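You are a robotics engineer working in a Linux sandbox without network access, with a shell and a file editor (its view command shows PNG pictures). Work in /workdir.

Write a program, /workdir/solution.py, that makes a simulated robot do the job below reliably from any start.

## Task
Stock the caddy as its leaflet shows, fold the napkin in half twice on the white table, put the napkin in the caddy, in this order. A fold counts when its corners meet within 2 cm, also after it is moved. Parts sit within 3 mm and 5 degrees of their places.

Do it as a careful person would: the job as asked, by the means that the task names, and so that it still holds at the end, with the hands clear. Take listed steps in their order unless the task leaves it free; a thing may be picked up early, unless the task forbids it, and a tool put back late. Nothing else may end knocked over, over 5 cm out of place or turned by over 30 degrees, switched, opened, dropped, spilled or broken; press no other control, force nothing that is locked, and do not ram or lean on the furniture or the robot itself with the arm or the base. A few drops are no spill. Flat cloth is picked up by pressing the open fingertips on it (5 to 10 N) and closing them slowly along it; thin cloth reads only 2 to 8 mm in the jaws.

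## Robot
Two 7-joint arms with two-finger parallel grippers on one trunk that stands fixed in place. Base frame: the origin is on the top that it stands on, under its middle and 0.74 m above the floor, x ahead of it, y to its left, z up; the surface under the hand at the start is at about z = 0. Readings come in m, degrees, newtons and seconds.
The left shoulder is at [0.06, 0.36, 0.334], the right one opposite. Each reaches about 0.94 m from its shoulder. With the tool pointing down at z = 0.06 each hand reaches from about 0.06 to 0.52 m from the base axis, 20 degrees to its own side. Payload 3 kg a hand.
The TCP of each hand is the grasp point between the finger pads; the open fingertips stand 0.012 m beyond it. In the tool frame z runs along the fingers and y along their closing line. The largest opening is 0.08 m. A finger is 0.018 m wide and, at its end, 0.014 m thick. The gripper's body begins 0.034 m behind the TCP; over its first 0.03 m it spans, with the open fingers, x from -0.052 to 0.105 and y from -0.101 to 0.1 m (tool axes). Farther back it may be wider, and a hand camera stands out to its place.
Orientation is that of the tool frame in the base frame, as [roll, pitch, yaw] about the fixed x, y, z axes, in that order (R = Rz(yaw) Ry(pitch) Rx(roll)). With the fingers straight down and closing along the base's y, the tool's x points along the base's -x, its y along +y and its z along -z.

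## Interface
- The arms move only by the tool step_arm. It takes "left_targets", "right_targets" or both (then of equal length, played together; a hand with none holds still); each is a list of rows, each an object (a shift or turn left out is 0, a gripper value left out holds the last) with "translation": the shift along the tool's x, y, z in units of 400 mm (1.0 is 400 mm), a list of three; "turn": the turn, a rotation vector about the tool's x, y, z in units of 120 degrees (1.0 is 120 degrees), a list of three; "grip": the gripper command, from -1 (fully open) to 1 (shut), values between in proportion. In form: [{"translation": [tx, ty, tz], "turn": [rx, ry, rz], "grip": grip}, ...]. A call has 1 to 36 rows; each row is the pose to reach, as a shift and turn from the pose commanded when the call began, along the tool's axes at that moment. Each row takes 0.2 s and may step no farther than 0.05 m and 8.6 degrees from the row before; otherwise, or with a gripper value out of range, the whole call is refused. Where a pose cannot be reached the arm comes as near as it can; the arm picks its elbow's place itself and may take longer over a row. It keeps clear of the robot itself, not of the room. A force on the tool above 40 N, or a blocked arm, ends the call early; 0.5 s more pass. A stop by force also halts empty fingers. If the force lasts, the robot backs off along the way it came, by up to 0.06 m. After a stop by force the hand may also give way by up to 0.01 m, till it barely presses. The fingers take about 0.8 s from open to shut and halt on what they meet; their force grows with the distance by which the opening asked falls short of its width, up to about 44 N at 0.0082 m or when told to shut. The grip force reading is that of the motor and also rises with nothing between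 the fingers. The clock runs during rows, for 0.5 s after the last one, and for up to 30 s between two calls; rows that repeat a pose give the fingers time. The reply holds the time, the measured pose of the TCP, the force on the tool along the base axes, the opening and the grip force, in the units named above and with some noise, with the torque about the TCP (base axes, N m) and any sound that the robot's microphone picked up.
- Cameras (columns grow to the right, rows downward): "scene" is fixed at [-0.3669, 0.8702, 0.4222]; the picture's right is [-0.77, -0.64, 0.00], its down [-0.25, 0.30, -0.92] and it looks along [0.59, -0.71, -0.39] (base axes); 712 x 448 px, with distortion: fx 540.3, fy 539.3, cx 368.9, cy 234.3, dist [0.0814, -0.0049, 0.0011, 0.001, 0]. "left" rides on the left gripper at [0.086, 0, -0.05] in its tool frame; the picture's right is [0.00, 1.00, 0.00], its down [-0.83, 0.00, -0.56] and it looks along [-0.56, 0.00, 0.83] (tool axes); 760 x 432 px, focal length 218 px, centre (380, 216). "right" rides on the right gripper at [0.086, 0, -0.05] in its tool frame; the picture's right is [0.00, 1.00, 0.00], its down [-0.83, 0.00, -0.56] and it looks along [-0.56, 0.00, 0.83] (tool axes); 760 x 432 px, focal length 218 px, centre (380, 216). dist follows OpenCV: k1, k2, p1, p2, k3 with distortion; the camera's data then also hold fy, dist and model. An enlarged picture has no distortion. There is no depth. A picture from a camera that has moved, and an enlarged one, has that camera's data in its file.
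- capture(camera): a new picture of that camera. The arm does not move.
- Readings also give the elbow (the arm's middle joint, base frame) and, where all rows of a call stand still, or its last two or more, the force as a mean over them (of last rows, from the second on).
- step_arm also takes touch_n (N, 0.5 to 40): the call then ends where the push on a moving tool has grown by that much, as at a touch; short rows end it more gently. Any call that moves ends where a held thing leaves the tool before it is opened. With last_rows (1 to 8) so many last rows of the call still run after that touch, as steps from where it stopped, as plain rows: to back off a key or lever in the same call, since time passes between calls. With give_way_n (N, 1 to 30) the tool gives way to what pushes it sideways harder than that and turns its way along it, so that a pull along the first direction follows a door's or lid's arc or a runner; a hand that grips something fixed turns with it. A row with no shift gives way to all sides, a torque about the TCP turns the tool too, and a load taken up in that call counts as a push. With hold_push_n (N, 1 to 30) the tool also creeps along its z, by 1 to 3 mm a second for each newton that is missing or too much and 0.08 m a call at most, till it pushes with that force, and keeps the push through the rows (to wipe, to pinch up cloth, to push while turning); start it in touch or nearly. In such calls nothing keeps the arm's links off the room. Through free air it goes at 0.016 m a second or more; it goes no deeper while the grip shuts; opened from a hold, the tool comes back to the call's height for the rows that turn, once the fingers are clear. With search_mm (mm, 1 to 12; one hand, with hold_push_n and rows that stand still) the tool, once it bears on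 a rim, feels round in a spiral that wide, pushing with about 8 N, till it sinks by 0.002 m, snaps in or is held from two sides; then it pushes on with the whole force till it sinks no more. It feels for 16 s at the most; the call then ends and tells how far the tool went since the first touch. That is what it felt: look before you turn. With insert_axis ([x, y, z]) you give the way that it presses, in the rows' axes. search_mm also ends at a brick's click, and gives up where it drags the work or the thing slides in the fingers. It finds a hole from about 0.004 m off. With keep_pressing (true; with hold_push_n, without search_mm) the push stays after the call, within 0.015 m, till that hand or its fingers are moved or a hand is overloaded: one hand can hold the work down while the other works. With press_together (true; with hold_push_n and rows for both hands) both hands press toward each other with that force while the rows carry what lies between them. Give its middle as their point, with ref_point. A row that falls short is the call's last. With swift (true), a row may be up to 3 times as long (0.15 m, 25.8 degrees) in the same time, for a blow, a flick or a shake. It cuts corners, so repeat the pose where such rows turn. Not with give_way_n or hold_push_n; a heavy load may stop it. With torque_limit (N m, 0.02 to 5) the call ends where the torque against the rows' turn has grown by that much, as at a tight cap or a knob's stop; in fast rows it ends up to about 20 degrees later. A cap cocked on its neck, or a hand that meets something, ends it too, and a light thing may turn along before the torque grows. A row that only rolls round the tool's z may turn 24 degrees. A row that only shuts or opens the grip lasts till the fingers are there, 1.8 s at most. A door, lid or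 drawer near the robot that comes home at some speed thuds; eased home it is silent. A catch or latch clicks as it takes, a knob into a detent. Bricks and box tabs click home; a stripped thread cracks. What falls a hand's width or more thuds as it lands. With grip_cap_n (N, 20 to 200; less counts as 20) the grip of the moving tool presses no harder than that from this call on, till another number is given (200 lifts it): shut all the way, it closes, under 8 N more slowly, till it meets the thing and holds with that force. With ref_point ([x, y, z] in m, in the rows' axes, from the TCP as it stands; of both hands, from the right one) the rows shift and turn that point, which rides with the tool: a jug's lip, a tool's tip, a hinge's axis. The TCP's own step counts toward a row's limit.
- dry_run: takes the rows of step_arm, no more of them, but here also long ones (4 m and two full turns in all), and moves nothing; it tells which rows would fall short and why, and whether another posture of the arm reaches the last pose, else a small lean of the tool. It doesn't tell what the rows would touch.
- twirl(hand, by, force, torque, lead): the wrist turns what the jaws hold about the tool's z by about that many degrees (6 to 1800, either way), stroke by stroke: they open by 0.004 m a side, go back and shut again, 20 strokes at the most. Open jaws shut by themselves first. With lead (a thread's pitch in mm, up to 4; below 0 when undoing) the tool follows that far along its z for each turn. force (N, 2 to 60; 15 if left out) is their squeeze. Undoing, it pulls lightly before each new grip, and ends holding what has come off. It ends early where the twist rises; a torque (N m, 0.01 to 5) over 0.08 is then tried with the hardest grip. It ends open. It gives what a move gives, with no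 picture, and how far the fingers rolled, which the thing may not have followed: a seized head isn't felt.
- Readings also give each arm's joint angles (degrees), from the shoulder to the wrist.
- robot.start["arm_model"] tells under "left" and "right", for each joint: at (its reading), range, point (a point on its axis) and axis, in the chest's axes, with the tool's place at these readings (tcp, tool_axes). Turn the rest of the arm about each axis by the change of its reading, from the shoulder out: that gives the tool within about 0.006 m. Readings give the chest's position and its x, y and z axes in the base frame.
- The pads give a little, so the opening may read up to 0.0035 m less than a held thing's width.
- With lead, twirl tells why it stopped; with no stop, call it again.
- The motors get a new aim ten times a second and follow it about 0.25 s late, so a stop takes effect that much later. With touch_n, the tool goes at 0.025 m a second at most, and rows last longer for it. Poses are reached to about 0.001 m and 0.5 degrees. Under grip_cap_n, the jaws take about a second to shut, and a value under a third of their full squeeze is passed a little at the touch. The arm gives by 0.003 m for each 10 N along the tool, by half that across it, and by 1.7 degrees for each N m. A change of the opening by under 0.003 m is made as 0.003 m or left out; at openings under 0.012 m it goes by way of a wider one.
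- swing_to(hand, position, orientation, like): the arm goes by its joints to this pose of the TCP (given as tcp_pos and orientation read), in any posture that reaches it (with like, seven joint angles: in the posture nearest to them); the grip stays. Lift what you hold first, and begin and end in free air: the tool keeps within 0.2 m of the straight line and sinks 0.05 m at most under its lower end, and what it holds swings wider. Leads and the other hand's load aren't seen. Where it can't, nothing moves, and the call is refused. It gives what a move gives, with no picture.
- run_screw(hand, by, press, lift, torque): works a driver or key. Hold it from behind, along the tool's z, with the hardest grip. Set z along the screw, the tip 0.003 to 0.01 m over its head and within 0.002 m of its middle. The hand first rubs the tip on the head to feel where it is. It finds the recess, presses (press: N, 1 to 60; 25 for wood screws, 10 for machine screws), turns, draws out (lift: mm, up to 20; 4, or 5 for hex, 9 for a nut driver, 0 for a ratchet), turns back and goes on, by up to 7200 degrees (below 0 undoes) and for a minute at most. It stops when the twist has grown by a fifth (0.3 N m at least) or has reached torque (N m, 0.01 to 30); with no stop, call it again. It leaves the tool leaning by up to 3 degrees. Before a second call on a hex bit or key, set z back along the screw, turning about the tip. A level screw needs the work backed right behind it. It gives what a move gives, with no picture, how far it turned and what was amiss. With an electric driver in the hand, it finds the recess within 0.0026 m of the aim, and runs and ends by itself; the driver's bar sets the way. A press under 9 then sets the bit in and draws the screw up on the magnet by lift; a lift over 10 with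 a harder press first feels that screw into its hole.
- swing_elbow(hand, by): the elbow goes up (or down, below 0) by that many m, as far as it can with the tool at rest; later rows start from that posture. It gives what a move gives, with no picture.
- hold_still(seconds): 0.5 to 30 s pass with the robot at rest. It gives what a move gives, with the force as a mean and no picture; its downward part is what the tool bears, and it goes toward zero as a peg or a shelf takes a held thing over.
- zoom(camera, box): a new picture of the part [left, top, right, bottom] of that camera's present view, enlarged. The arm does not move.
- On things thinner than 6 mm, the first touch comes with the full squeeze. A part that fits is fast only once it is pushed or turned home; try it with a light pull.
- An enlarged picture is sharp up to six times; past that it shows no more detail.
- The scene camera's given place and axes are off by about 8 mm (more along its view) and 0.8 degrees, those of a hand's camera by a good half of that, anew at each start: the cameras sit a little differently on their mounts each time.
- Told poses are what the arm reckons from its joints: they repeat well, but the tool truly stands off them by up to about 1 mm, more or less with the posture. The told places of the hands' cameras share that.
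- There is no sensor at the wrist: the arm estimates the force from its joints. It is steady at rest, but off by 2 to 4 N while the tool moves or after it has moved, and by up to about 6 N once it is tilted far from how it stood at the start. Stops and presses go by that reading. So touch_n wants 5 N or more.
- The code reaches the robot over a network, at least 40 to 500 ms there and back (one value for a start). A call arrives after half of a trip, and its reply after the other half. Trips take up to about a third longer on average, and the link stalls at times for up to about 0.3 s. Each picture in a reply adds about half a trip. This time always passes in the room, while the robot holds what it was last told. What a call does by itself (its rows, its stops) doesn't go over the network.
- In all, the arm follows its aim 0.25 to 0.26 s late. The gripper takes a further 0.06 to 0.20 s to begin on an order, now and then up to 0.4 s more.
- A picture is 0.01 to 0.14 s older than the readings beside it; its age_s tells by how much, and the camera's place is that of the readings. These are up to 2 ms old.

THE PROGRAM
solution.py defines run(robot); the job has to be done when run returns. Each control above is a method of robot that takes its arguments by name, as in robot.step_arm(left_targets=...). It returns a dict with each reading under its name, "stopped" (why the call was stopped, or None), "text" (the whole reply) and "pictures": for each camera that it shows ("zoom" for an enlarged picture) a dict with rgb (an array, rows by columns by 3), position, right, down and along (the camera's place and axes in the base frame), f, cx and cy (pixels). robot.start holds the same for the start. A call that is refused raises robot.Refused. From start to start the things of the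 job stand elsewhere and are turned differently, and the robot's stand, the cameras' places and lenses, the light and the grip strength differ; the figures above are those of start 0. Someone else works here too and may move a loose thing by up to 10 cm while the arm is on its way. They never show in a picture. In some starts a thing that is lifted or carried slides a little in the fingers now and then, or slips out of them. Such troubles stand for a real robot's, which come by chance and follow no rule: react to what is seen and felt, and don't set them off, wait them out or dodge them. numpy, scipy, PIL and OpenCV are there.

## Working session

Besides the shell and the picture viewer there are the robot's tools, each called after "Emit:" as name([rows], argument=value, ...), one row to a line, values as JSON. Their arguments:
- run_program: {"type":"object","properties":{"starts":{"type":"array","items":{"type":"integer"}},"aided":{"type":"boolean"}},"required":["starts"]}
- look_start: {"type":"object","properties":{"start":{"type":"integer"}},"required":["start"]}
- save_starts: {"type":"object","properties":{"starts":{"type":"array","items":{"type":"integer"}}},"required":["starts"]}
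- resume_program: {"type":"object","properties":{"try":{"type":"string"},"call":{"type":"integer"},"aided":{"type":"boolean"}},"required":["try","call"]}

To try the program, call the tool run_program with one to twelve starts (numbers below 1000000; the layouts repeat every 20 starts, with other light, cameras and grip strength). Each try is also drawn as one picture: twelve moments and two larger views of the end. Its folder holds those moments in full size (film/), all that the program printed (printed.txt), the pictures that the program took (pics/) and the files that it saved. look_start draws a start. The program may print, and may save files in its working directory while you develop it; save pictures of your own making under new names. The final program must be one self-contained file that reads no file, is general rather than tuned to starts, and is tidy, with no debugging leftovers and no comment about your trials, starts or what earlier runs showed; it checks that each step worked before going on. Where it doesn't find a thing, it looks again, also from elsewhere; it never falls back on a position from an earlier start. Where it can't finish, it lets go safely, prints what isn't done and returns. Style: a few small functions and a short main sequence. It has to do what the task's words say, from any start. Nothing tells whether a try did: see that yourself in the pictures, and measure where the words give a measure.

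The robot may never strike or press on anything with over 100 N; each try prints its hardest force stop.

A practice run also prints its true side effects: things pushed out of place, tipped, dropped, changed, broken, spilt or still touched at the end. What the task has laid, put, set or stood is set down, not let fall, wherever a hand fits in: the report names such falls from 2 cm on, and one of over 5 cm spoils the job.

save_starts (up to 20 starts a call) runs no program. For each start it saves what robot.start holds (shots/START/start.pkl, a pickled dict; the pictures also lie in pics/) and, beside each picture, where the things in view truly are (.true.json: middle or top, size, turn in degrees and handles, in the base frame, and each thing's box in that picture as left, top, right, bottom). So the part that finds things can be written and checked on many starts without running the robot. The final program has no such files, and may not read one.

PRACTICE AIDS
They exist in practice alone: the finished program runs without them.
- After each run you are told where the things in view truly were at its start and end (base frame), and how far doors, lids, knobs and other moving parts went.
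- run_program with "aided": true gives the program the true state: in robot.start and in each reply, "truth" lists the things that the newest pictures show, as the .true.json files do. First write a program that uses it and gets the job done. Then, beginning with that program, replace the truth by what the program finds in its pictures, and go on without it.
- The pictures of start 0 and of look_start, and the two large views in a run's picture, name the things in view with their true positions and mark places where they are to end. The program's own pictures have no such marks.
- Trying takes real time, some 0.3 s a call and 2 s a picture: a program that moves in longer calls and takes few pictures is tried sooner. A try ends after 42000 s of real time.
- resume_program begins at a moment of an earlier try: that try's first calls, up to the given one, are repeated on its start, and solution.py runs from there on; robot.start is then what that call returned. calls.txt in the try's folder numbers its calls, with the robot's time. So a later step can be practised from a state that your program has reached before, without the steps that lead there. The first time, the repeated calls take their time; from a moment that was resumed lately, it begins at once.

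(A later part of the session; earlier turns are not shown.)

Emit:
run_program(starts=[114,115,116,117,118,119,120,121,122,123,124,125])

```text
start 114: the program ran to its end; ended at 807 s after 381 calls; force stops 0; side effects: none; picture: runs/118_start114/film.png
truly, at the start (base frame, m): white salt shaker middle [0.402, -0.447, 0.04], turned 90.0 degrees; black pepper shaker middle [0.402, -0.52, 0.04], turned 90.0 degrees; hot sauce bottle middle [0.402, -0.593, 0.064], turned -90.0 degrees; honey pot middle [0.328, -0.56, 0.031], turned 90.0 degrees; honey pot lid middle [0.328, -0.48, 0.021], turned 90.0 degrees; steel shaker cap middle [0.254, -0.447, 0.014], turned 90.0 degrees; steel shaker cap middle [0.254, -0.52, 0.014], turned 90.0 degrees; black sauce cap middle [0.254, -0.593, 0.015], turned 90.0 degrees; napkin middle [0.411, -0.239, 0.024], its own corners [[0.364, -0.354, 0.004], [0.411, -0.261, 0.001], [0.502, -0.132, 0.001], [0.342, -0.228, 0.006]], 22% lying open; white table top [0.365, -0.085, 0.0], turned -90.0 degrees; caddy top [0.328, -0.52, 0.006], turned -90.0 degrees; wooden table caddy middle [0.357, -0.52, 0.011], turned -90.0 degrees; leaflet middle [0.643, 0.239, 0.133], turned -94.0 degrees
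truly, at the end (base frame, m): white salt shaker middle [0.477, -0.432, 0.04], turned 90.0 degrees; black pepper shaker middle [0.478, -0.491, 0.04], turned 90.0 degrees; hot sauce bottle middle [0.478, -0.549, 0.064], turned -90.0 degrees; honey pot middle [0.478, -0.607, 0.031], turned 90.0 degrees; honey pot lid middle [0.479, -0.607, 0.065], turned 90.0 degrees; steel shaker cap middle [0.477, -0.432, 0.072], turned 90.0 degrees; steel shaker cap middle [0.478, -0.491, 0.072], turned 90.0 degrees; black sauce cap middle [0.478, -0.549, 0.115], turned 91.0 degrees; napkin middle [0.312, -0.513, 0.009], its own corners [[0.378, -0.432, 0.012], [0.375, -0.422, 0.016], [0.374, -0.422, 0.01], [0.371, -0.42, 0.008]], 26% lying open; white table top [0.365, -0.085, 0.0], turned -90.0 degrees; caddy top [0.328, -0.52, 0.006], turned -90.0 degrees; wooden table caddy middle [0.357, -0.52, 0.011], turned -90.0 degrees; blue shorts middle [0.334, 0.352, 0.04], its own corners (two of the hem, then the upper outer ends) [[0.391, 0.168, 0.034], [0.407, 0.186, 0.042], [0.487, 0.3, 0.033], [0.487, 0.289, 0.042]], the middle of its top edge [0.495, 0.48, 0.048], 33% lying open; folded beige shorts middle [0.346, 0.325, 0.024], turned -89.0 degrees; folded grey shorts middle [0.338, 0.322, 0.008], turned -91.0 degrees; leaflet middle [0.643, 0.239, 0.133], turned -94.0 degrees
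Done: the caddy is stocked and the folded napkin lies in it.

start 115: the program ran to its end; ended at 638 s after 326 calls; force stops 0; side effects: none; picture: runs/118_start115/film.png
truly, at the start (base frame, m): white salt shaker middle [0.402, -0.447, 0.04], turned 90.0 degrees; black pepper shaker middle [0.402, -0.52, 0.04], turned 90.0 degrees; hot sauce bottle middle [0.402, -0.593, 0.064], turned -90.0 degrees; honey pot middle [0.328, -0.56, 0.031], turned 90.0 degrees; honey pot lid middle [0.328, -0.48, 0.021], turned 90.0 degrees; steel shaker cap middle [0.254, -0.447, 0.014], turned 90.0 degrees; steel shaker cap middle [0.254, -0.52, 0.014], turned 90.0 degrees; black sauce cap middle [0.254, -0.593, 0.015], turned 90.0 degrees; napkin middle [0.411, -0.239, 0.024], its own corners [[0.364, -0.354, 0.004], [0.411, -0.261, 0.001], [0.502, -0.132, 0.001], [0.342, -0.228, 0.006]], 22% lying open; white table top [0.365, -0.085, 0.0], turned -90.0 degrees; caddy top [0.328, -0.52, 0.006], turned -90.0 degrees; leaflet middle [0.673, 0.241, 0.133], turned -88.0 degrees; wooden table caddy middle [0.357, -0.52, 0.011], turned -90.0 degrees
truly, at the end (base frame, m): white salt shaker middle [0.478, -0.433, 0.04], turned 90.0 degrees; black pepper shaker middle [0.478, -0.491, 0.04], turned 91.0 degrees; hot sauce bottle middle [0.478, -0.55, 0.064], turned -91.0 degrees; honey pot middle [0.478, -0.608, 0.031], turned 90.0 degrees; honey pot lid middle [0.479, -0.607, 0.065], turned 90.0 degrees; steel shaker cap middle [0.478, -0.433, 0.072], turned 90.0 degrees; steel shaker cap middle [0.478, -0.491, 0.072], turned 91.0 degrees; black sauce cap middle [0.478, -0.55, 0.115], turned 91.0 degrees; napkin middle [0.319, -0.529,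 0.011], its own corners [[0.39, -0.461, 0.021], [0.378, -0.446, 0.022], [0.405, -0.447, 0.017], [0.376, -0.432, 0.012]], 26% lying open; caddy top [0.328, -0.52, 0.006], turned -90.0 degrees; wooden table caddy middle [0.357, -0.52, 0.011], turned -90.0 degrees; blue shorts middle [0.334, 0.352, 0.04], its own corners (two of the hem, then the upper outer ends) [[0.391, 0.168, 0.034], [0.407, 0.186, 0.042], [0.487, 0.3, 0.033], [0.487, 0.289, 0.042]], the middle of its top edge [0.495, 0.48, 0.048], 33% lying open; folded beige shorts middle [0.346, 0.325, 0.024], turned -89.0 degrees; folded grey shorts middle [0.338, 0.322, 0.008], turned -91.0 degrees; leaflet middle [0.673, 0.241, 0.133], turned -88.0 degrees
Done: the caddy is stocked and the folded napkin lies in it.

start 116: the program ran to its end; ended at 634 s after 341 calls; force stops 0; side effects: none; picture: runs/118_start116/film.png
truly, at the start (base frame, m): white salt shaker middle [0.402, -0.447, 0.04], turned 90.0 degrees; black pepper shaker middle [0.402, -0.52, 0.04], turned 90.0 degrees; hot sauce bottle middle [0.402, -0.593, 0.064], turned -90.0 degrees; honey pot middle [0.328, -0.56, 0.031], turned 90.0 degrees; honey pot lid middle [0.328, -0.48, 0.021], turned 90.0 degrees; steel shaker cap middle [0.254, -0.447, 0.014], turned 90.0 degrees; steel shaker cap middle [0.254, -0.52, 0.014], turned 90.0 degrees; black sauce cap middle [0.254, -0.593, 0.015], turned 90.0 degrees; napkin middle [0.411, -0.239, 0.024], its own corners [[0.364, -0.354, 0.004], [0.411, -0.261, 0.001], [0.502, -0.132, 0.001], [0.342, -0.228, 0.006]], 22% lying open; white table top [0.365, -0.085, 0.0], turned -90.0 degrees; caddy top [0.328, -0.52, 0.006], turned -90.0 degrees; wooden table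 caddy middle [0.357, -0.52, 0.011], turned -90.0 degrees; leaflet middle [0.643, 0.296, 0.133], turned -94.0 degrees
truly, at the end (base frame, m): white salt shaker middle [0.477, -0.433, 0.04], turned 90.0 degrees; black pepper shaker middle [0.478, -0.49, 0.04], turned 91.0 degrees; hot sauce bottle middle [0.478, -0.549, 0.064], turned -89.0 degrees; honey pot middle [0.477, -0.606, 0.031], turned 90.0 degrees; honey pot lid middle [0.478, -0.606, 0.065], turned 90.0 degrees; steel shaker cap middle [0.477, -0.433, 0.072], turned 90.0 degrees; steel shaker cap middle [0.478, -0.49, 0.072], turned 90.0 degrees; black sauce cap middle [0.478, -0.549, 0.115], turned 93.0 degrees; napkin middle [0.312, -0.514, 0.009], its own corners [[0.376, -0.429, 0.016], [0.376, -0.424, 0.018], [0.375, -0.42, 0.008], [0.375, -0.423, 0.007]], 26% lying open; white table top [0.365, -0.085, 0.0], turned -90.0 degrees; caddy top [0.328, -0.52, 0.006], turned -90.0 degrees; wooden table caddy middle [0.357, -0.52, 0.011], turned -90.0 degrees; blue shorts middle [0.334, 0.352, 0.04], its own corners (two of the hem, then the upper outer ends) [[0.391, 0.168, 0.034], [0.407, 0.186, 0.042], [0.487, 0.3, 0.033], [0.487, 0.289, 0.042]], the middle of its top edge [0.495, 0.48, 0.048], 33% lying open; folded beige shorts middle [0.346, 0.325, 0.024], turned -89.0 degrees; folded grey shorts middle [0.338, 0.322, 0.008], turned -91.0 degrees; leaflet middle [0.643, 0.296, 0.133], turned -94.0 degrees
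Done: the caddy is stocked and the folded napkin lies in it.

start 117: the program ran to its end; ended at 790 s after 381 calls; force stops 0; side effects: none; picture: runs/118_start117/film.png
truly, at the start (base frame, m): white salt shaker middle [0.402, -0.447, 0.04], turned 90.0 degrees; black pepper shaker middle [0.402, -0.52, 0.04], turned 90.0 degrees; hot sauce bottle middle [0.402, -0.593, 0.064], turned -90.0 degrees; honey pot middle [0.328, -0.56, 0.031], turned 90.0 degrees; honey pot lid middle [0.328, -0.48, 0.021], turned 90.0 degrees; steel shaker cap middle [0.254, -0.447, 0.014], turned 90.0 degrees; steel shaker cap middle [0.254, -0.52, 0.014], turned 90.0 degrees; black sauce cap middle [0.254, -0.593, 0.015], turned 90.0 degrees; napkin middle [0.411, -0.239, 0.024], its own corners [[0.364, -0.354, 0.004], [0.411, -0.261, 0.001], [0.502, -0.132, 0.001], [0.342, -0.228, 0.006]], 22% lying open; white table top [0.365, -0.085, 0.0], turned -90.0 degrees; caddy top [0.328, -0.52, 0.006], turned -90.0 degrees; wooden table caddy middle [0.357, -0.52, 0.011], turned -90.0 degrees; leaflet middle [0.675, 0.244, 0.133], turned -88.0 degrees
truly, at the end (base frame, m): white salt shaker middle [0.476, -0.432, 0.04], turned 90.0 degrees; black pepper shaker middle [0.477, -0.49, 0.04], turned 91.0 degrees; hot sauce bottle middle [0.477, -0.549, 0.064], turned -90.0 degrees; honey pot middle [0.477, -0.607, 0.031], turned 90.0 degrees; honey pot lid middle [0.476, -0.608, 0.065], turned 90.0 degrees; steel shaker cap middle [0.476, -0.432, 0.072], turned 90.0 degrees; steel shaker cap middle [0.477, -0.49, 0.072], turned 90.0 degrees; black sauce cap middle [0.477, -0.549, 0.115], turned 91.0 degrees; napkin middle [0.31, -0.522, 0.011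], its own corners [[0.368, -0.436, 0.019], [0.362, -0.432, 0.01], [0.376, -0.428, 0.012], [0.373, -0.431, 0.01]], 26% lying open; caddy top [0.328, -0.52, 0.006], turned -90.0 degrees; wooden table caddy middle [0.357, -0.52, 0.011], turned -90.0 degrees; blue shorts middle [0.334, 0.352, 0.04], its own corners (two of the hem, then the upper outer ends) [[0.391, 0.168, 0.034], [0.407, 0.186, 0.042], [0.487, 0.3, 0.033], [0.487, 0.289, 0.042]], the middle of its top edge [0.495, 0.48, 0.048], 33% lying open; folded beige shorts middle [0.346, 0.325, 0.024], turned -89.0 degrees; folded grey shorts middle [0.338, 0.322, 0.008], turned -91.0 degrees; leaflet middle [0.675, 0.244, 0.133], turned -88.0 degrees
Done: the caddy is stocked and the folded napkin lies in it.

start 118: the program ran to its end; ended at 1550 s after 740 calls; force stops 0; side effects: none; picture: runs/118_start118/film.png
truly, at the start (base frame, m): white salt shaker middle [0.402, -0.447, 0.04], turned 90.0 degrees; black pepper shaker middle [0.402, -0.52, 0.04], turned 90.0 degrees; hot sauce bottle middle [0.402, -0.593, 0.064], turned -90.0 degrees; honey pot middle [0.328, -0.56, 0.031], turned 90.0 degrees; honey pot lid middle [0.328, -0.48, 0.021], turned 90.0 degrees; steel shaker cap middle [0.254, -0.447, 0.014], turned 90.0 degrees; steel shaker cap middle [0.254, -0.52, 0.014], turned 90.0 degrees; black sauce cap middle [0.254, -0.593, 0.015], turned 90.0 degrees; napkin middle [0.411, -0.239, 0.024], its own corners [[0.364, -0.354, 0.004], [0.411, -0.261, 0.001], [0.502, -0.132, 0.001], [0.342, -0.228, 0.006]], 22% lying open; white table top [0.365, -0.085, 0.0], turned -90.0 degrees; caddy top [0.328, -0.52, 0.006], turned -90.0 degrees; wooden table caddy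 middle [0.357, -0.52, 0.011], turned -90.0 degrees; leaflet middle [0.641, 0.237, 0.133], turned -93.0 degrees
truly, at the end (base frame, m): white salt shaker middle [0.477, -0.432, 0.04], turned 91.0 degrees; black pepper shaker middle [0.478, -0.491, 0.04], turned 91.0 degrees; hot sauce bottle middle [0.478, -0.549, 0.064], turned -90.0 degrees; honey pot middle [0.477, -0.608, 0.031], turned 90.0 degrees; honey pot lid middle [0.478, -0.608, 0.065], turned 90.0 degrees; steel shaker cap middle [0.477, -0.432, 0.072], turned 89.0 degrees; steel shaker cap middle [0.478, -0.491, 0.072], turned 90.0 degrees; black sauce cap middle [0.478, -0.549, 0.115], turned 105.0 degrees; napkin middle [0.311, -0.517, 0.009], its own corners [[0.374, -0.44, 0.023], [0.374, -0.426, 0.007], [0.377, -0.425, 0.008], [0.372, -0.438, 0.025]], 26% lying open; white table top [0.365, -0.085, 0.0], turned -90.0 degrees; caddy top [0.328, -0.52, 0.006], turned -90.0 degrees; wooden table caddy middle [0.357, -0.52, 0.011], turned -90.0 degrees; blue shorts middle [0.334, 0.352, 0.04], its own corners (two of the hem, then the upper outer ends) [[0.391, 0.168, 0.034], [0.407, 0.186, 0.042], [0.487, 0.3, 0.033], [0.487, 0.289, 0.042]], the middle of its top edge [0.495, 0.48, 0.048], 33% lying open; folded beige shorts middle [0.346, 0.325, 0.024], turned -89.0 degrees; folded grey shorts middle [0.338, 0.322, 0.008], turned -91.0 degrees; leaflet middle [0.641, 0.237, 0.133], turned -93.0 degrees
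Done: the caddy is stocked and the folded napkin lies in it.

start 119: the program ran to its end; ended at 755 s after 409 calls; force stops 1, the hardest at 40 N; side effects: none; picture: runs/118_start119/film.png
truly, at the start (base frame, m): white salt shaker middle [0.402, -0.447, 0.04], turned 90.0 degrees; black pepper shaker middle [0.402, -0.52, 0.04], turned 90.0 degrees; hot sauce bottle middle [0.402, -0.593, 0.064], turned -90.0 degrees; honey pot middle [0.328, -0.56, 0.031], turned 90.0 degrees; honey pot lid middle [0.328, -0.48, 0.021], turned 90.0 degrees; steel shaker cap middle [0.254, -0.447, 0.014], turned 90.0 degrees; steel shaker cap middle [0.254, -0.52, 0.014], turned 90.0 degrees; black sauce cap middle [0.254, -0.593, 0.015], turned 90.0 degrees; napkin middle [0.411, -0.239, 0.024], its own corners [[0.364, -0.354, 0.004], [0.411, -0.261, 0.001], [0.502, -0.132, 0.001], [0.342, -0.228, 0.006]], 22% lying open; white table top [0.365, -0.085, 0.0], turned -90.0 degrees; caddy top [0.328, -0.52, 0.006], turned -90.0 degrees; wooden table caddy middle [0.357, -0.52, 0.011], turned -90.0 degrees; leaflet middle [0.654, 0.254, 0.133], turned -98.0 degrees
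truly, at the end (base frame, m): white salt shaker middle [0.477, -0.432, 0.04], turned 90.0 degrees; black pepper shaker middle [0.477, -0.49, 0.04], turned 90.0 degrees; hot sauce bottle middle [0.478, -0.549, 0.064], turned -90.0 degrees; honey pot middle [0.478, -0.606, 0.031], turned 89.0 degrees; honey pot lid middle [0.479, -0.606, 0.065], turned 90.0 degrees; steel shaker cap middle [0.477, -0.432, 0.072], turned 89.0 degrees; steel shaker cap middle [0.477, -0.49, 0.072], turned 90.0 degrees; black sauce cap middle [0.478, -0.549, 0.115], turned 109.0 degrees; napkin middle [0.317, -0.521, 0.009], its own corners [[0.384, -0.439, 0.013], [0.385, -0.431, 0.015], [0.385, -0.431, 0.007], [0.383, -0.432, 0.007]], 26% lying open; white table top [0.365, -0.085, 0.0], turned -90.0 degrees; caddy top [0.328, -0.52, 0.006], turned -90.0 degrees; wooden table caddy middle [0.357, -0.52, 0.011], turned -90.0 degrees; blue shorts middle [0.334, 0.352, 0.04], its own corners (two of the hem, then the upper outer ends) [[0.391, 0.168, 0.034], [0.407, 0.186, 0.042], [0.487, 0.3, 0.033], [0.487, 0.289, 0.042]], the middle of its top edge [0.495, 0.48, 0.048], 33% lying open; folded beige shorts middle [0.346, 0.325, 0.024], turned -89.0 degrees; folded grey shorts middle [0.338, 0.322, 0.008], turned -91.0 degrees; leaflet middle [0.654, 0.254, 0.133], turned -98.0 degrees
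Done: the caddy is stocked and the folded napkin lies in it.

start 120: the program ran to its end; ended at 662 s after 366 calls; force stops 0; side effects: none; picture: runs/118_start120/film.png
truly, at the start (base frame, m): white salt shaker middle [0.402, -0.447, 0.04], turned 90.0 degrees; black pepper shaker middle [0.402, -0.52, 0.04], turned 90.0 degrees; hot sauce bottle middle [0.402, -0.593, 0.064], turned -90.0 degrees; honey pot middle [0.328, -0.56, 0.031], turned 90.0 degrees; honey pot lid middle [0.328, -0.48, 0.021], turned 90.0 degrees; napkin middle [0.411, -0.239, 0.024], its own corners [[0.364, -0.354, 0.004], [0.411, -0.261, 0.001], [0.502, -0.132, 0.001], [0.342, -0.228, 0.006]], 22% lying open; white table top [0.365, -0.085, 0.0], turned -90.0 degrees; caddy top [0.328, -0.52, 0.006], turned -90.0 degrees; wooden table caddy middle [0.357, -0.52, 0.011], turned -90.0 degrees; leaflet middle [0.659, 0.196, 0.133], turned -97.0 degrees
truly, at the end (base frame, m): white salt shaker middle [0.477, -0.432, 0.04], turned 91.0 degrees; black pepper shaker middle [0.478, -0.49, 0.04], turned 91.0 degrees; hot sauce bottle middle [0.478, -0.549, 0.064], turned -90.0 degrees; honey pot middle [0.477, -0.607, 0.031], turned 91.0 degrees; honey pot lid middle [0.477, -0.607, 0.065], turned 90.0 degrees; steel shaker cap middle [0.477, -0.432, 0.072], turned 91.0 degrees; steel shaker cap middle [0.478, -0.49, 0.072], turned 90.0 degrees; black sauce cap middle [0.478, -0.549, 0.115], turned 90.0 degrees; napkin middle [0.322, -0.523, 0.009], its own corners [[0.392, -0.447, 0.02], [0.393, -0.441, 0.012], [0.399, -0.439, 0.01], [0.399, -0.438, 0.007]], 26% lying open; white table top [0.365, -0.085, 0.0], turned -90.0 degrees; caddy top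 [0.328, -0.52, 0.006], turned -90.0 degrees; wooden table caddy middle [0.357, -0.52, 0.011], turned -90.0 degrees; blue shorts middle [0.334, 0.352, 0.04], its own corners (two of the hem, then the upper outer ends) [[0.391, 0.168, 0.034], [0.407, 0.186, 0.042], [0.487, 0.3, 0.033], [0.487, 0.289, 0.042]], the middle of its top edge [0.495, 0.48, 0.048], 33% lying open; folded beige shorts middle [0.346, 0.325, 0.024], turned -89.0 degrees; folded grey shorts middle [0.338, 0.322, 0.008], turned -91.0 degrees; leaflet middle [0.659, 0.196, 0.133], turned -97.0 degrees
Done: the caddy is stocked and the folded napkin lies in it.

start 121: the program ran to its end; ended at 635 s after 330 calls; force stops 0; side effects: none; picture: runs/118_start121/film.png
truly, at the start (base frame, m): white salt shaker middle [0.402, -0.447, 0.04], turned 90.0 degrees; black pepper shaker middle [0.402, -0.52, 0.04], turned 90.0 degrees; hot sauce bottle middle [0.402, -0.593, 0.064], turned -90.0 degrees; honey pot middle [0.328, -0.56, 0.031], turned 90.0 degrees; honey pot lid middle [0.328, -0.48, 0.021], turned 90.0 degrees; steel shaker cap middle [0.254, -0.447, 0.014], turned 90.0 degrees; steel shaker cap middle [0.254, -0.52, 0.014], turned 90.0 degrees; black sauce cap middle [0.254, -0.593, 0.015], turned 90.0 degrees; napkin middle [0.411, -0.239, 0.024], its own corners [[0.364, -0.354, 0.004], [0.411, -0.261, 0.001], [0.502, -0.132, 0.001], [0.342, -0.228, 0.006]], 22% lying open; white table top [0.365, -0.085, 0.0], turned -90.0 degrees; caddy top [0.328, -0.52, 0.006], turned -90.0 degrees; wooden table caddy middle [0.357, -0.52, 0.011], turned -90.0 degrees; leaflet middle [0.632, 0.268, 0.133], turned -95.0 degrees
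truly, at the end (base frame, m): white salt shaker middle [0.478, -0.432, 0.04], turned 90.0 degrees; black pepper shaker middle [0.478, -0.492, 0.04], turned 89.0 degrees; hot sauce bottle middle [0.478, -0.549, 0.064], turned -90.0 degrees; honey pot middle [0.478, -0.608, 0.031], turned 91.0 degrees; honey pot lid middle [0.479, -0.608, 0.065], turned 91.0 degrees; steel shaker cap middle [0.478, -0.432, 0.072], turned 89.0 degrees; steel shaker cap middle [0.478, -0.492, 0.072], turned 90.0 degrees; black sauce cap middle [0.478, -0.549, 0.115], turned 91.0 degrees; napkin middle [0.316, -0.519, 0.01], its own corners [[0.373, -0.437, 0.02], [0.371, -0.424, 0.012], [0.378, -0.424, 0.013], [0.377, -0.425, 0.012]], 26% lying open; white table top [0.365, -0.085, 0.0], turned -90.0 degrees; caddy top [0.328, -0.52, 0.006], turned -90.0 degrees; wooden table caddy middle [0.357, -0.52, 0.011], turned -90.0 degrees; blue shorts middle [0.334, 0.352, 0.04], its own corners (two of the hem, then the upper outer ends) [[0.391, 0.168, 0.034], [0.407, 0.186, 0.042], [0.487, 0.3, 0.033], [0.487, 0.289, 0.042]], the middle of its top edge [0.495, 0.48, 0.048], 33% lying open; folded beige shorts middle [0.346, 0.325, 0.024], turned -89.0 degrees; folded grey shorts middle [0.338, 0.322, 0.008], turned -91.0 degrees; leaflet middle [0.632, 0.268, 0.133], turned -95.0 degrees
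Done: the caddy is stocked and the folded napkin lies in it.

start 122: the program ran to its end; ended at 1037 s after 495 calls; force stops 0; side effects: none; picture: runs/118_start122/film.png
truly, at the start (base frame, m): white salt shaker middle [0.402, -0.447, 0.04], turned 90.0 degrees; black pepper shaker middle [0.402, -0.52, 0.04], turned 90.0 degrees; hot sauce bottle middle [0.402, -0.593, 0.064], turned -90.0 degrees; honey pot middle [0.328, -0.56, 0.031], turned 90.0 degrees; honey pot lid middle [0.328, -0.48, 0.021], turned 90.0 degrees; steel shaker cap middle [0.254, -0.447, 0.014], turned 90.0 degrees; steel shaker cap middle [0.254, -0.52, 0.014], turned 90.0 degrees; black sauce cap middle [0.254, -0.593, 0.015], turned 90.0 degrees; napkin middle [0.411, -0.239, 0.024], its own corners [[0.364, -0.354, 0.004], [0.411, -0.261, 0.001], [0.502, -0.132, 0.001], [0.342, -0.228, 0.006]], 22% lying open; white table top [0.365, -0.085, 0.0], turned -90.0 degrees; caddy top [0.328, -0.52, 0.006], turned -90.0 degrees; wooden table caddy middle [0.357, -0.52, 0.011], turned -90.0 degrees; leaflet middle [0.632, 0.228, 0.133], turned -94.0 degrees
truly, at the end (base frame, m): white salt shaker middle [0.477, -0.433, 0.04], turned 90.0 degrees; black pepper shaker middle [0.478, -0.491, 0.04], turned 90.0 degrees; hot sauce bottle middle [0.477, -0.55, 0.064], turned -90.0 degrees; honey pot middle [0.476, -0.606, 0.031], turned 90.0 degrees; honey pot lid middle [0.476, -0.607, 0.065], turned 90.0 degrees; steel shaker cap middle [0.477, -0.433, 0.072], turned 90.0 degrees; steel shaker cap middle [0.478, -0.491, 0.072], turned 89.0 degrees; black sauce cap middle [0.477, -0.55, 0.115], turned 90.0 degrees; napkin middle [0.32, -0.536,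 0.014], its own corners [[0.393, -0.468, 0.018], [0.395, -0.457, 0.007], [0.397, -0.455, 0.008], [0.386, -0.449, 0.007]], 23% lying open; white table top [0.365, -0.085, 0.0], turned -90.0 degrees; caddy top [0.328, -0.52, 0.006], turned -90.0 degrees; wooden table caddy middle [0.357, -0.52, 0.011], turned -90.0 degrees; blue shorts middle [0.334, 0.352, 0.04], its own corners (two of the hem, then the upper outer ends) [[0.391, 0.168, 0.034], [0.407, 0.186, 0.042], [0.487, 0.3, 0.033], [0.487, 0.289, 0.042]], the middle of its top edge [0.495, 0.48, 0.048], 33% lying open; folded beige shorts middle [0.346, 0.325, 0.024], turned -89.0 degrees; folded grey shorts middle [0.338, 0.322, 0.008], turned -91.0 degrees; leaflet middle [0.632, 0.228, 0.133], turned -94.0 degrees
Done: the caddy is stocked and the folded napkin lies in it.

start 123: the program ran to its end; ended at 748 s after 359 calls; force stops 0; side effects: none; picture: runs/118_start123/film.png
truly, at the start (base frame, m): white salt shaker middle [0.402, -0.447, 0.04], turned 90.0 degrees; black pepper shaker middle [0.402, -0.52, 0.04], turned 90.0 degrees; hot sauce bottle middle [0.402, -0.593, 0.064], turned -90.0 degrees; honey pot middle [0.328, -0.56, 0.031], turned 90.0 degrees; honey pot lid middle [0.328, -0.48, 0.021], turned 90.0 degrees; steel shaker cap middle [0.254, -0.447, 0.014], turned 90.0 degrees; steel shaker cap middle [0.254, -0.52, 0.014], turned 90.0 degrees; black sauce cap middle [0.254, -0.593, 0.015], turned 90.0 degrees; napkin middle [0.411, -0.239, 0.024], its own corners [[0.364, -0.354, 0.004], [0.411, -0.261, 0.001], [0.502, -0.132, 0.001], [0.342, -0.228, 0.006]], 22% lying open; white table top [0.365, -0.085, 0.0], turned -90.0 degrees; caddy top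 [0.328, -0.52, 0.006], turned -90.0 degrees; wooden table caddy middle [0.357, -0.52, 0.011], turned -90.0 degrees; leaflet middle [0.643, 0.222, 0.133], turned -90.0 degrees
truly, at the end (base frame, m): white salt shaker middle [0.478, -0.434, 0.04], turned 94.0 degrees; black pepper shaker middle [0.478, -0.492, 0.04], turned 90.0 degrees; hot sauce bottle middle [0.478, -0.55, 0.064], turned -90.0 degrees; honey pot middle [0.478, -0.607, 0.031], turned 90.0 degrees; honey pot lid middle [0.478, -0.608, 0.065], turned 90.0 degrees; steel shaker cap middle [0.478, -0.434, 0.072], turned 90.0 degrees; steel shaker cap middle [0.478, -0.492, 0.072], turned 90.0 degrees; black sauce cap middle [0.478, -0.55, 0.115], turned 90.0 degrees; napkin middle [0.312, -0.518, 0.009], its own corners [[0.37, -0.439, 0.018], [0.37, -0.429, 0.018], [0.377, -0.428, 0.009], [0.376, -0.428, 0.009]], 26% lying open; white table top [0.365, -0.085, 0.0], turned -90.0 degrees; caddy top [0.328, -0.52, 0.006], turned -90.0 degrees; wooden table caddy middle [0.357, -0.52, 0.011], turned -90.0 degrees; blue shorts middle [0.334, 0.352, 0.04], its own corners (two of the hem, then the upper outer ends) [[0.391, 0.168, 0.034], [0.407, 0.186, 0.042], [0.487, 0.3, 0.033], [0.487, 0.289, 0.042]], the middle of its top edge [0.495, 0.48, 0.048], 33% lying open; folded beige shorts middle [0.346, 0.325, 0.024], turned -89.0 degrees; folded grey shorts middle [0.338, 0.322, 0.008], turned -91.0 degrees; leaflet middle [0.643, 0.222, 0.133], turned -90.0 degrees
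Done: the caddy is stocked and the folded napkin lies in it.

start 124: the program ran to its end; ended at 944 s after 478 calls; force stops 0; side effects: none; picture: runs/118_start124/film.png
truly, at the start (base frame, m): white salt shaker middle [0.402, -0.447, 0.04], turned 90.0 degrees; black pepper shaker middle [0.402, -0.52, 0.04], turned 90.0 degrees; hot sauce bottle middle [0.402, -0.593, 0.064], turned -90.0 degrees; honey pot middle [0.328, -0.56, 0.031], turned 90.0 degrees; honey pot lid middle [0.328, -0.48, 0.021], turned 90.0 degrees; steel shaker cap middle [0.254, -0.447, 0.014], turned 90.0 degrees; steel shaker cap middle [0.254, -0.52, 0.014], turned 90.0 degrees; black sauce cap middle [0.254, -0.593, 0.015], turned 90.0 degrees; napkin middle [0.411, -0.239, 0.024], its own corners [[0.364, -0.354, 0.004], [0.411, -0.261, 0.001], [0.502, -0.132, 0.001], [0.342, -0.228, 0.006]], 22% lying open; white table top [0.365, -0.085, 0.0], turned -90.0 degrees; caddy top [0.328, -0.52, 0.006], turned -90.0 degrees; wooden table caddy middle [0.357, -0.52, 0.011], turned -90.0 degrees; leaflet middle [0.649, 0.197, 0.133], turned -92.0 degrees
truly, at the end (base frame, m): white salt shaker middle [0.477, -0.432, 0.04], turned 90.0 degrees; black pepper shaker middle [0.478, -0.491, 0.04], turned 91.0 degrees; hot sauce bottle middle [0.478, -0.549, 0.064], turned -90.0 degrees; honey pot middle [0.477, -0.606, 0.031], turned 90.0 degrees; honey pot lid middle [0.477, -0.607, 0.065], turned 90.0 degrees; steel shaker cap middle [0.477, -0.432, 0.072], turned 89.0 degrees; steel shaker cap middle [0.478, -0.491, 0.072], turned 89.0 degrees; black sauce cap middle [0.478, -0.549, 0.115], turned 86.0 degrees; napkin middle [0.311, -0.513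, 0.01], its own corners [[0.379, -0.416, 0.008], [0.363, -0.419, 0.01], [0.365, -0.431, 0.02], [0.378, -0.418, 0.007]], 27% lying open; caddy top [0.328, -0.52, 0.006], turned -90.0 degrees; wooden table caddy middle [0.357, -0.52, 0.011], turned -90.0 degrees; blue shorts middle [0.334, 0.352, 0.04], its own corners (two of the hem, then the upper outer ends) [[0.391, 0.168, 0.034], [0.407, 0.186, 0.042], [0.487, 0.3, 0.033], [0.487, 0.289, 0.042]], the middle of its top edge [0.495, 0.48, 0.048], 33% lying open; folded beige shorts middle [0.346, 0.325, 0.024], turned -89.0 degrees; folded grey shorts middle [0.338, 0.322, 0.008], turned -91.0 degrees; leaflet middle [0.649, 0.197, 0.133], turned -92.0 degrees
Done: the caddy is stocked and the folded napkin lies in it.

start 125: the program ran to its end; ended at 620 s after 317 calls; force stops 0; side effects: none; picture: runs/118_start125/film.png
truly, at the start (base frame, m): white salt shaker middle [0.402, -0.447, 0.04], turned 90.0 degrees; black pepper shaker middle [0.402, -0.52, 0.04], turned 90.0 degrees; hot sauce bottle middle [0.402, -0.593, 0.064], turned -90.0 degrees; honey pot middle [0.328, -0.56, 0.031], turned 90.0 degrees; honey pot lid middle [0.328, -0.48, 0.021], turned 90.0 degrees; steel shaker cap middle [0.254, -0.447, 0.014], turned 90.0 degrees; steel shaker cap middle [0.254, -0.52, 0.014], turned 90.0 degrees; black sauce cap middle [0.254, -0.593, 0.015], turned 90.0 degrees; napkin middle [0.411, -0.239, 0.024], its own corners [[0.364, -0.354, 0.004], [0.411, -0.261, 0.001], [0.502, -0.132, 0.001], [0.342, -0.228, 0.006]], 22% lying open; white table top [0.365, -0.085, 0.0], turned -90.0 degrees; caddy top [0.328, -0.52, 0.006], turned -90.0 degrees; wooden table caddy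 middle [0.357, -0.52, 0.011], turned -90.0 degrees; leaflet middle [0.651, 0.173, 0.133], turned -89.0 degrees
truly, at the end (base frame, m): white salt shaker middle [0.477, -0.432, 0.04], turned 91.0 degrees; black pepper shaker middle [0.477, -0.49, 0.04], turned 90.0 degrees; hot sauce bottle middle [0.478, -0.549, 0.064], turned -90.0 degrees; honey pot middle [0.478, -0.607, 0.031], turned 90.0 degrees; honey pot lid middle [0.479, -0.607, 0.065], turned 90.0 degrees; steel shaker cap middle [0.477, -0.432, 0.072], turned 90.0 degrees; steel shaker cap middle [0.477, -0.49, 0.072], turned 90.0 degrees; black sauce cap middle [0.478, -0.549, 0.115], turned 90.0 degrees; napkin middle [0.312, -0.517, 0.009], its own corners [[0.377, -0.432, 0.016], [0.374, -0.427, 0.017], [0.376, -0.426, 0.011], [0.374, -0.427, 0.01]], 26% lying open; white table top [0.365, -0.085, 0.0], turned -90.0 degrees; caddy top [0.328, -0.52, 0.006], turned -90.0 degrees; wooden table caddy middle [0.357, -0.52, 0.011], turned -90.0 degrees; blue shorts middle [0.334, 0.352, 0.04], its own corners (two of the hem, then the upper outer ends) [[0.391, 0.168, 0.034], [0.407, 0.186, 0.042], [0.487, 0.3, 0.033], [0.487, 0.289, 0.042]], the middle of its top edge [0.495, 0.48, 0.048], 33% lying open; folded beige shorts middle [0.346, 0.325, 0.024], turned -89.0 degrees; folded grey shorts middle [0.338, 0.322, 0.008], turned -91.0 degrees; leaflet middle [0.651, 0.173, 0.133], turned -89.0 degrees
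Done: the caddy is stocked and the folded napkin lies in it.
```

```bash
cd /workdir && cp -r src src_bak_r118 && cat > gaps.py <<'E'
import numpy as np, itertools
D={114:[[0.378,-0.432,0.012],[0.375,-0.422,0.016],[0.374,-0.422,0.01],[0.371,-0.42,0.008]],
115:[[0.39,-0.461,0.021],[0.378,-0.446,0.022],[0.405,-0.447,0.017],[0.376,-0.432,0.012]],
116:[[0.376,-0.429,0.016],[0.376,-0.424,0.018],[0.375,-0.42,0.008],[0.375,-0.423,0.007]],
117:[[0.368,-0.436,0.019],[0.362,-0.432,0.01],[0.376,-0.428,0.012],[0.373,-0.431,0.01]],
118:[[0.374,-0.44,0.023],[0.374,-0.426,0.007],[0.377,-0.425,0.008],[0.372,-0.438,0.025]],
119:[[0.384,-0.439,0.013],[0.385,-0.431,0.015],[0.385,-0.431,0.007],[0.383,-0.432,0.007]],
120:[[0.392,-0.447,0.02],[0.393,-0.441,0.012],[0.399,-0.439,0.01],[0.399,-0.438,0.007]],
121:[[0.373,-0.437,0.02],[0.371,-0.424,0.012],[0.378,-0.424,0.013],[0.377,-0.425,0.012]],
122:[[0.393,-0.468,0.018],[0.395,-0.457,0.007],[0.397,-0.455,0.008],[0.386,-0.449,0.007]],
123:[[0.37,-0.439,0.018],[0.37,-0.429,0.018],[0.377,-0.428,0.009],[0.376,-0.428,0.009]],
124:[[0.379,-0.416,0.008],[0.363,-0.419,0.01],[0.365,-0.431,0.02],[0.378,-0.418,0.007]],
125:[[0.377,-0.432,0.016],[0.374,-0.427,0.017],[0.376,-0.426,0.011],[0.374,-0.427,0.01]]}
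for k,c in D.items():
    c=np.array(c)
    print(k,'3D %.1f'%(1e3*max(np.linalg.norm(a-b) for a,b in itertools.combinations(c,2))),'xy %.1f'%(1e3*max(np.linalg.norm((a-b)[:2]) for a,b in itertools.combinations(c,2))), 'pairs3D', [round(1e3*np.linalg.norm(c[i]-c[j])) for i,j in [(0,1),(1,2),(2,3),(3,0),(0,2),(1,3)]])
E
python3 gaps.py; for s in 114 115 116 117 118 119 120 121 122 123 124 125; do echo "== $s"; cat runs/118_start$s/printed.txt; done
```

```text
114 3D 14.5 xy 13.9 pairs3D [11, 6, 4, 14, 11, 9]
115 3D 33.4 xy 32.6 pairs3D [19, 27, 33, 33, 21, 17]
116 3D 12.1 xy 9.1 pairs3D [5, 11, 3, 11, 12, 11]
117 3D 14.7 xy 14.6 pairs3D [12, 15, 5, 11, 13, 11]
118 3D 22.0 xy 15.3 pairs3D [21, 3, 22, 3, 21, 22]
119 3D 10.0 xy 8.1 pairs3D [8, 8, 2, 9, 10, 8]
120 3D 17.3 xy 11.4 pairs3D [10, 7, 3, 17, 15, 8]
121 3D 15.6 xy 13.9 pairs3D [15, 7, 2, 15, 16, 6]
122 3D 23.0 xy 20.2 pairs3D [16, 3, 13, 23, 17, 12]
123 3D 15.8 xy 13.0 pairs3D [10, 11, 1, 15, 16, 11]
124 3D 23.8 xy 20.5 pairs3D [16, 16, 23, 2, 24, 15]
125 3D 8.4 xy 6.1 pairs3D [6, 6, 2, 8, 8, 7]
== 114
Done: the caddy is stocked and the folded napkin lies in it.
== 115
Done: the caddy is stocked and the folded napkin lies in it.
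== 116
Done: the caddy is stocked and the folded napkin lies in it.
== 117
Done: the caddy is stocked and the folded napkin lies in it.
== 118
Done: the caddy is stocked and the folded napkin lies in it.
== 119
Done: the caddy is stocked and the folded napkin lies in it.
== 120
Done: the caddy is stocked and the folded napkin lies in it.
== 121
Done: the caddy is stocked and the folded napkin lies in it.
== 122
Done: the caddy is stocked and the folded napkin lies in it.
== 123
Done: the caddy is stocked and the folded napkin lies in it.
== 124
Done: the caddy is stocked and the folded napkin lies in it.
== 125
Done: the caddy is stocked and the folded napkin lies in it.
```

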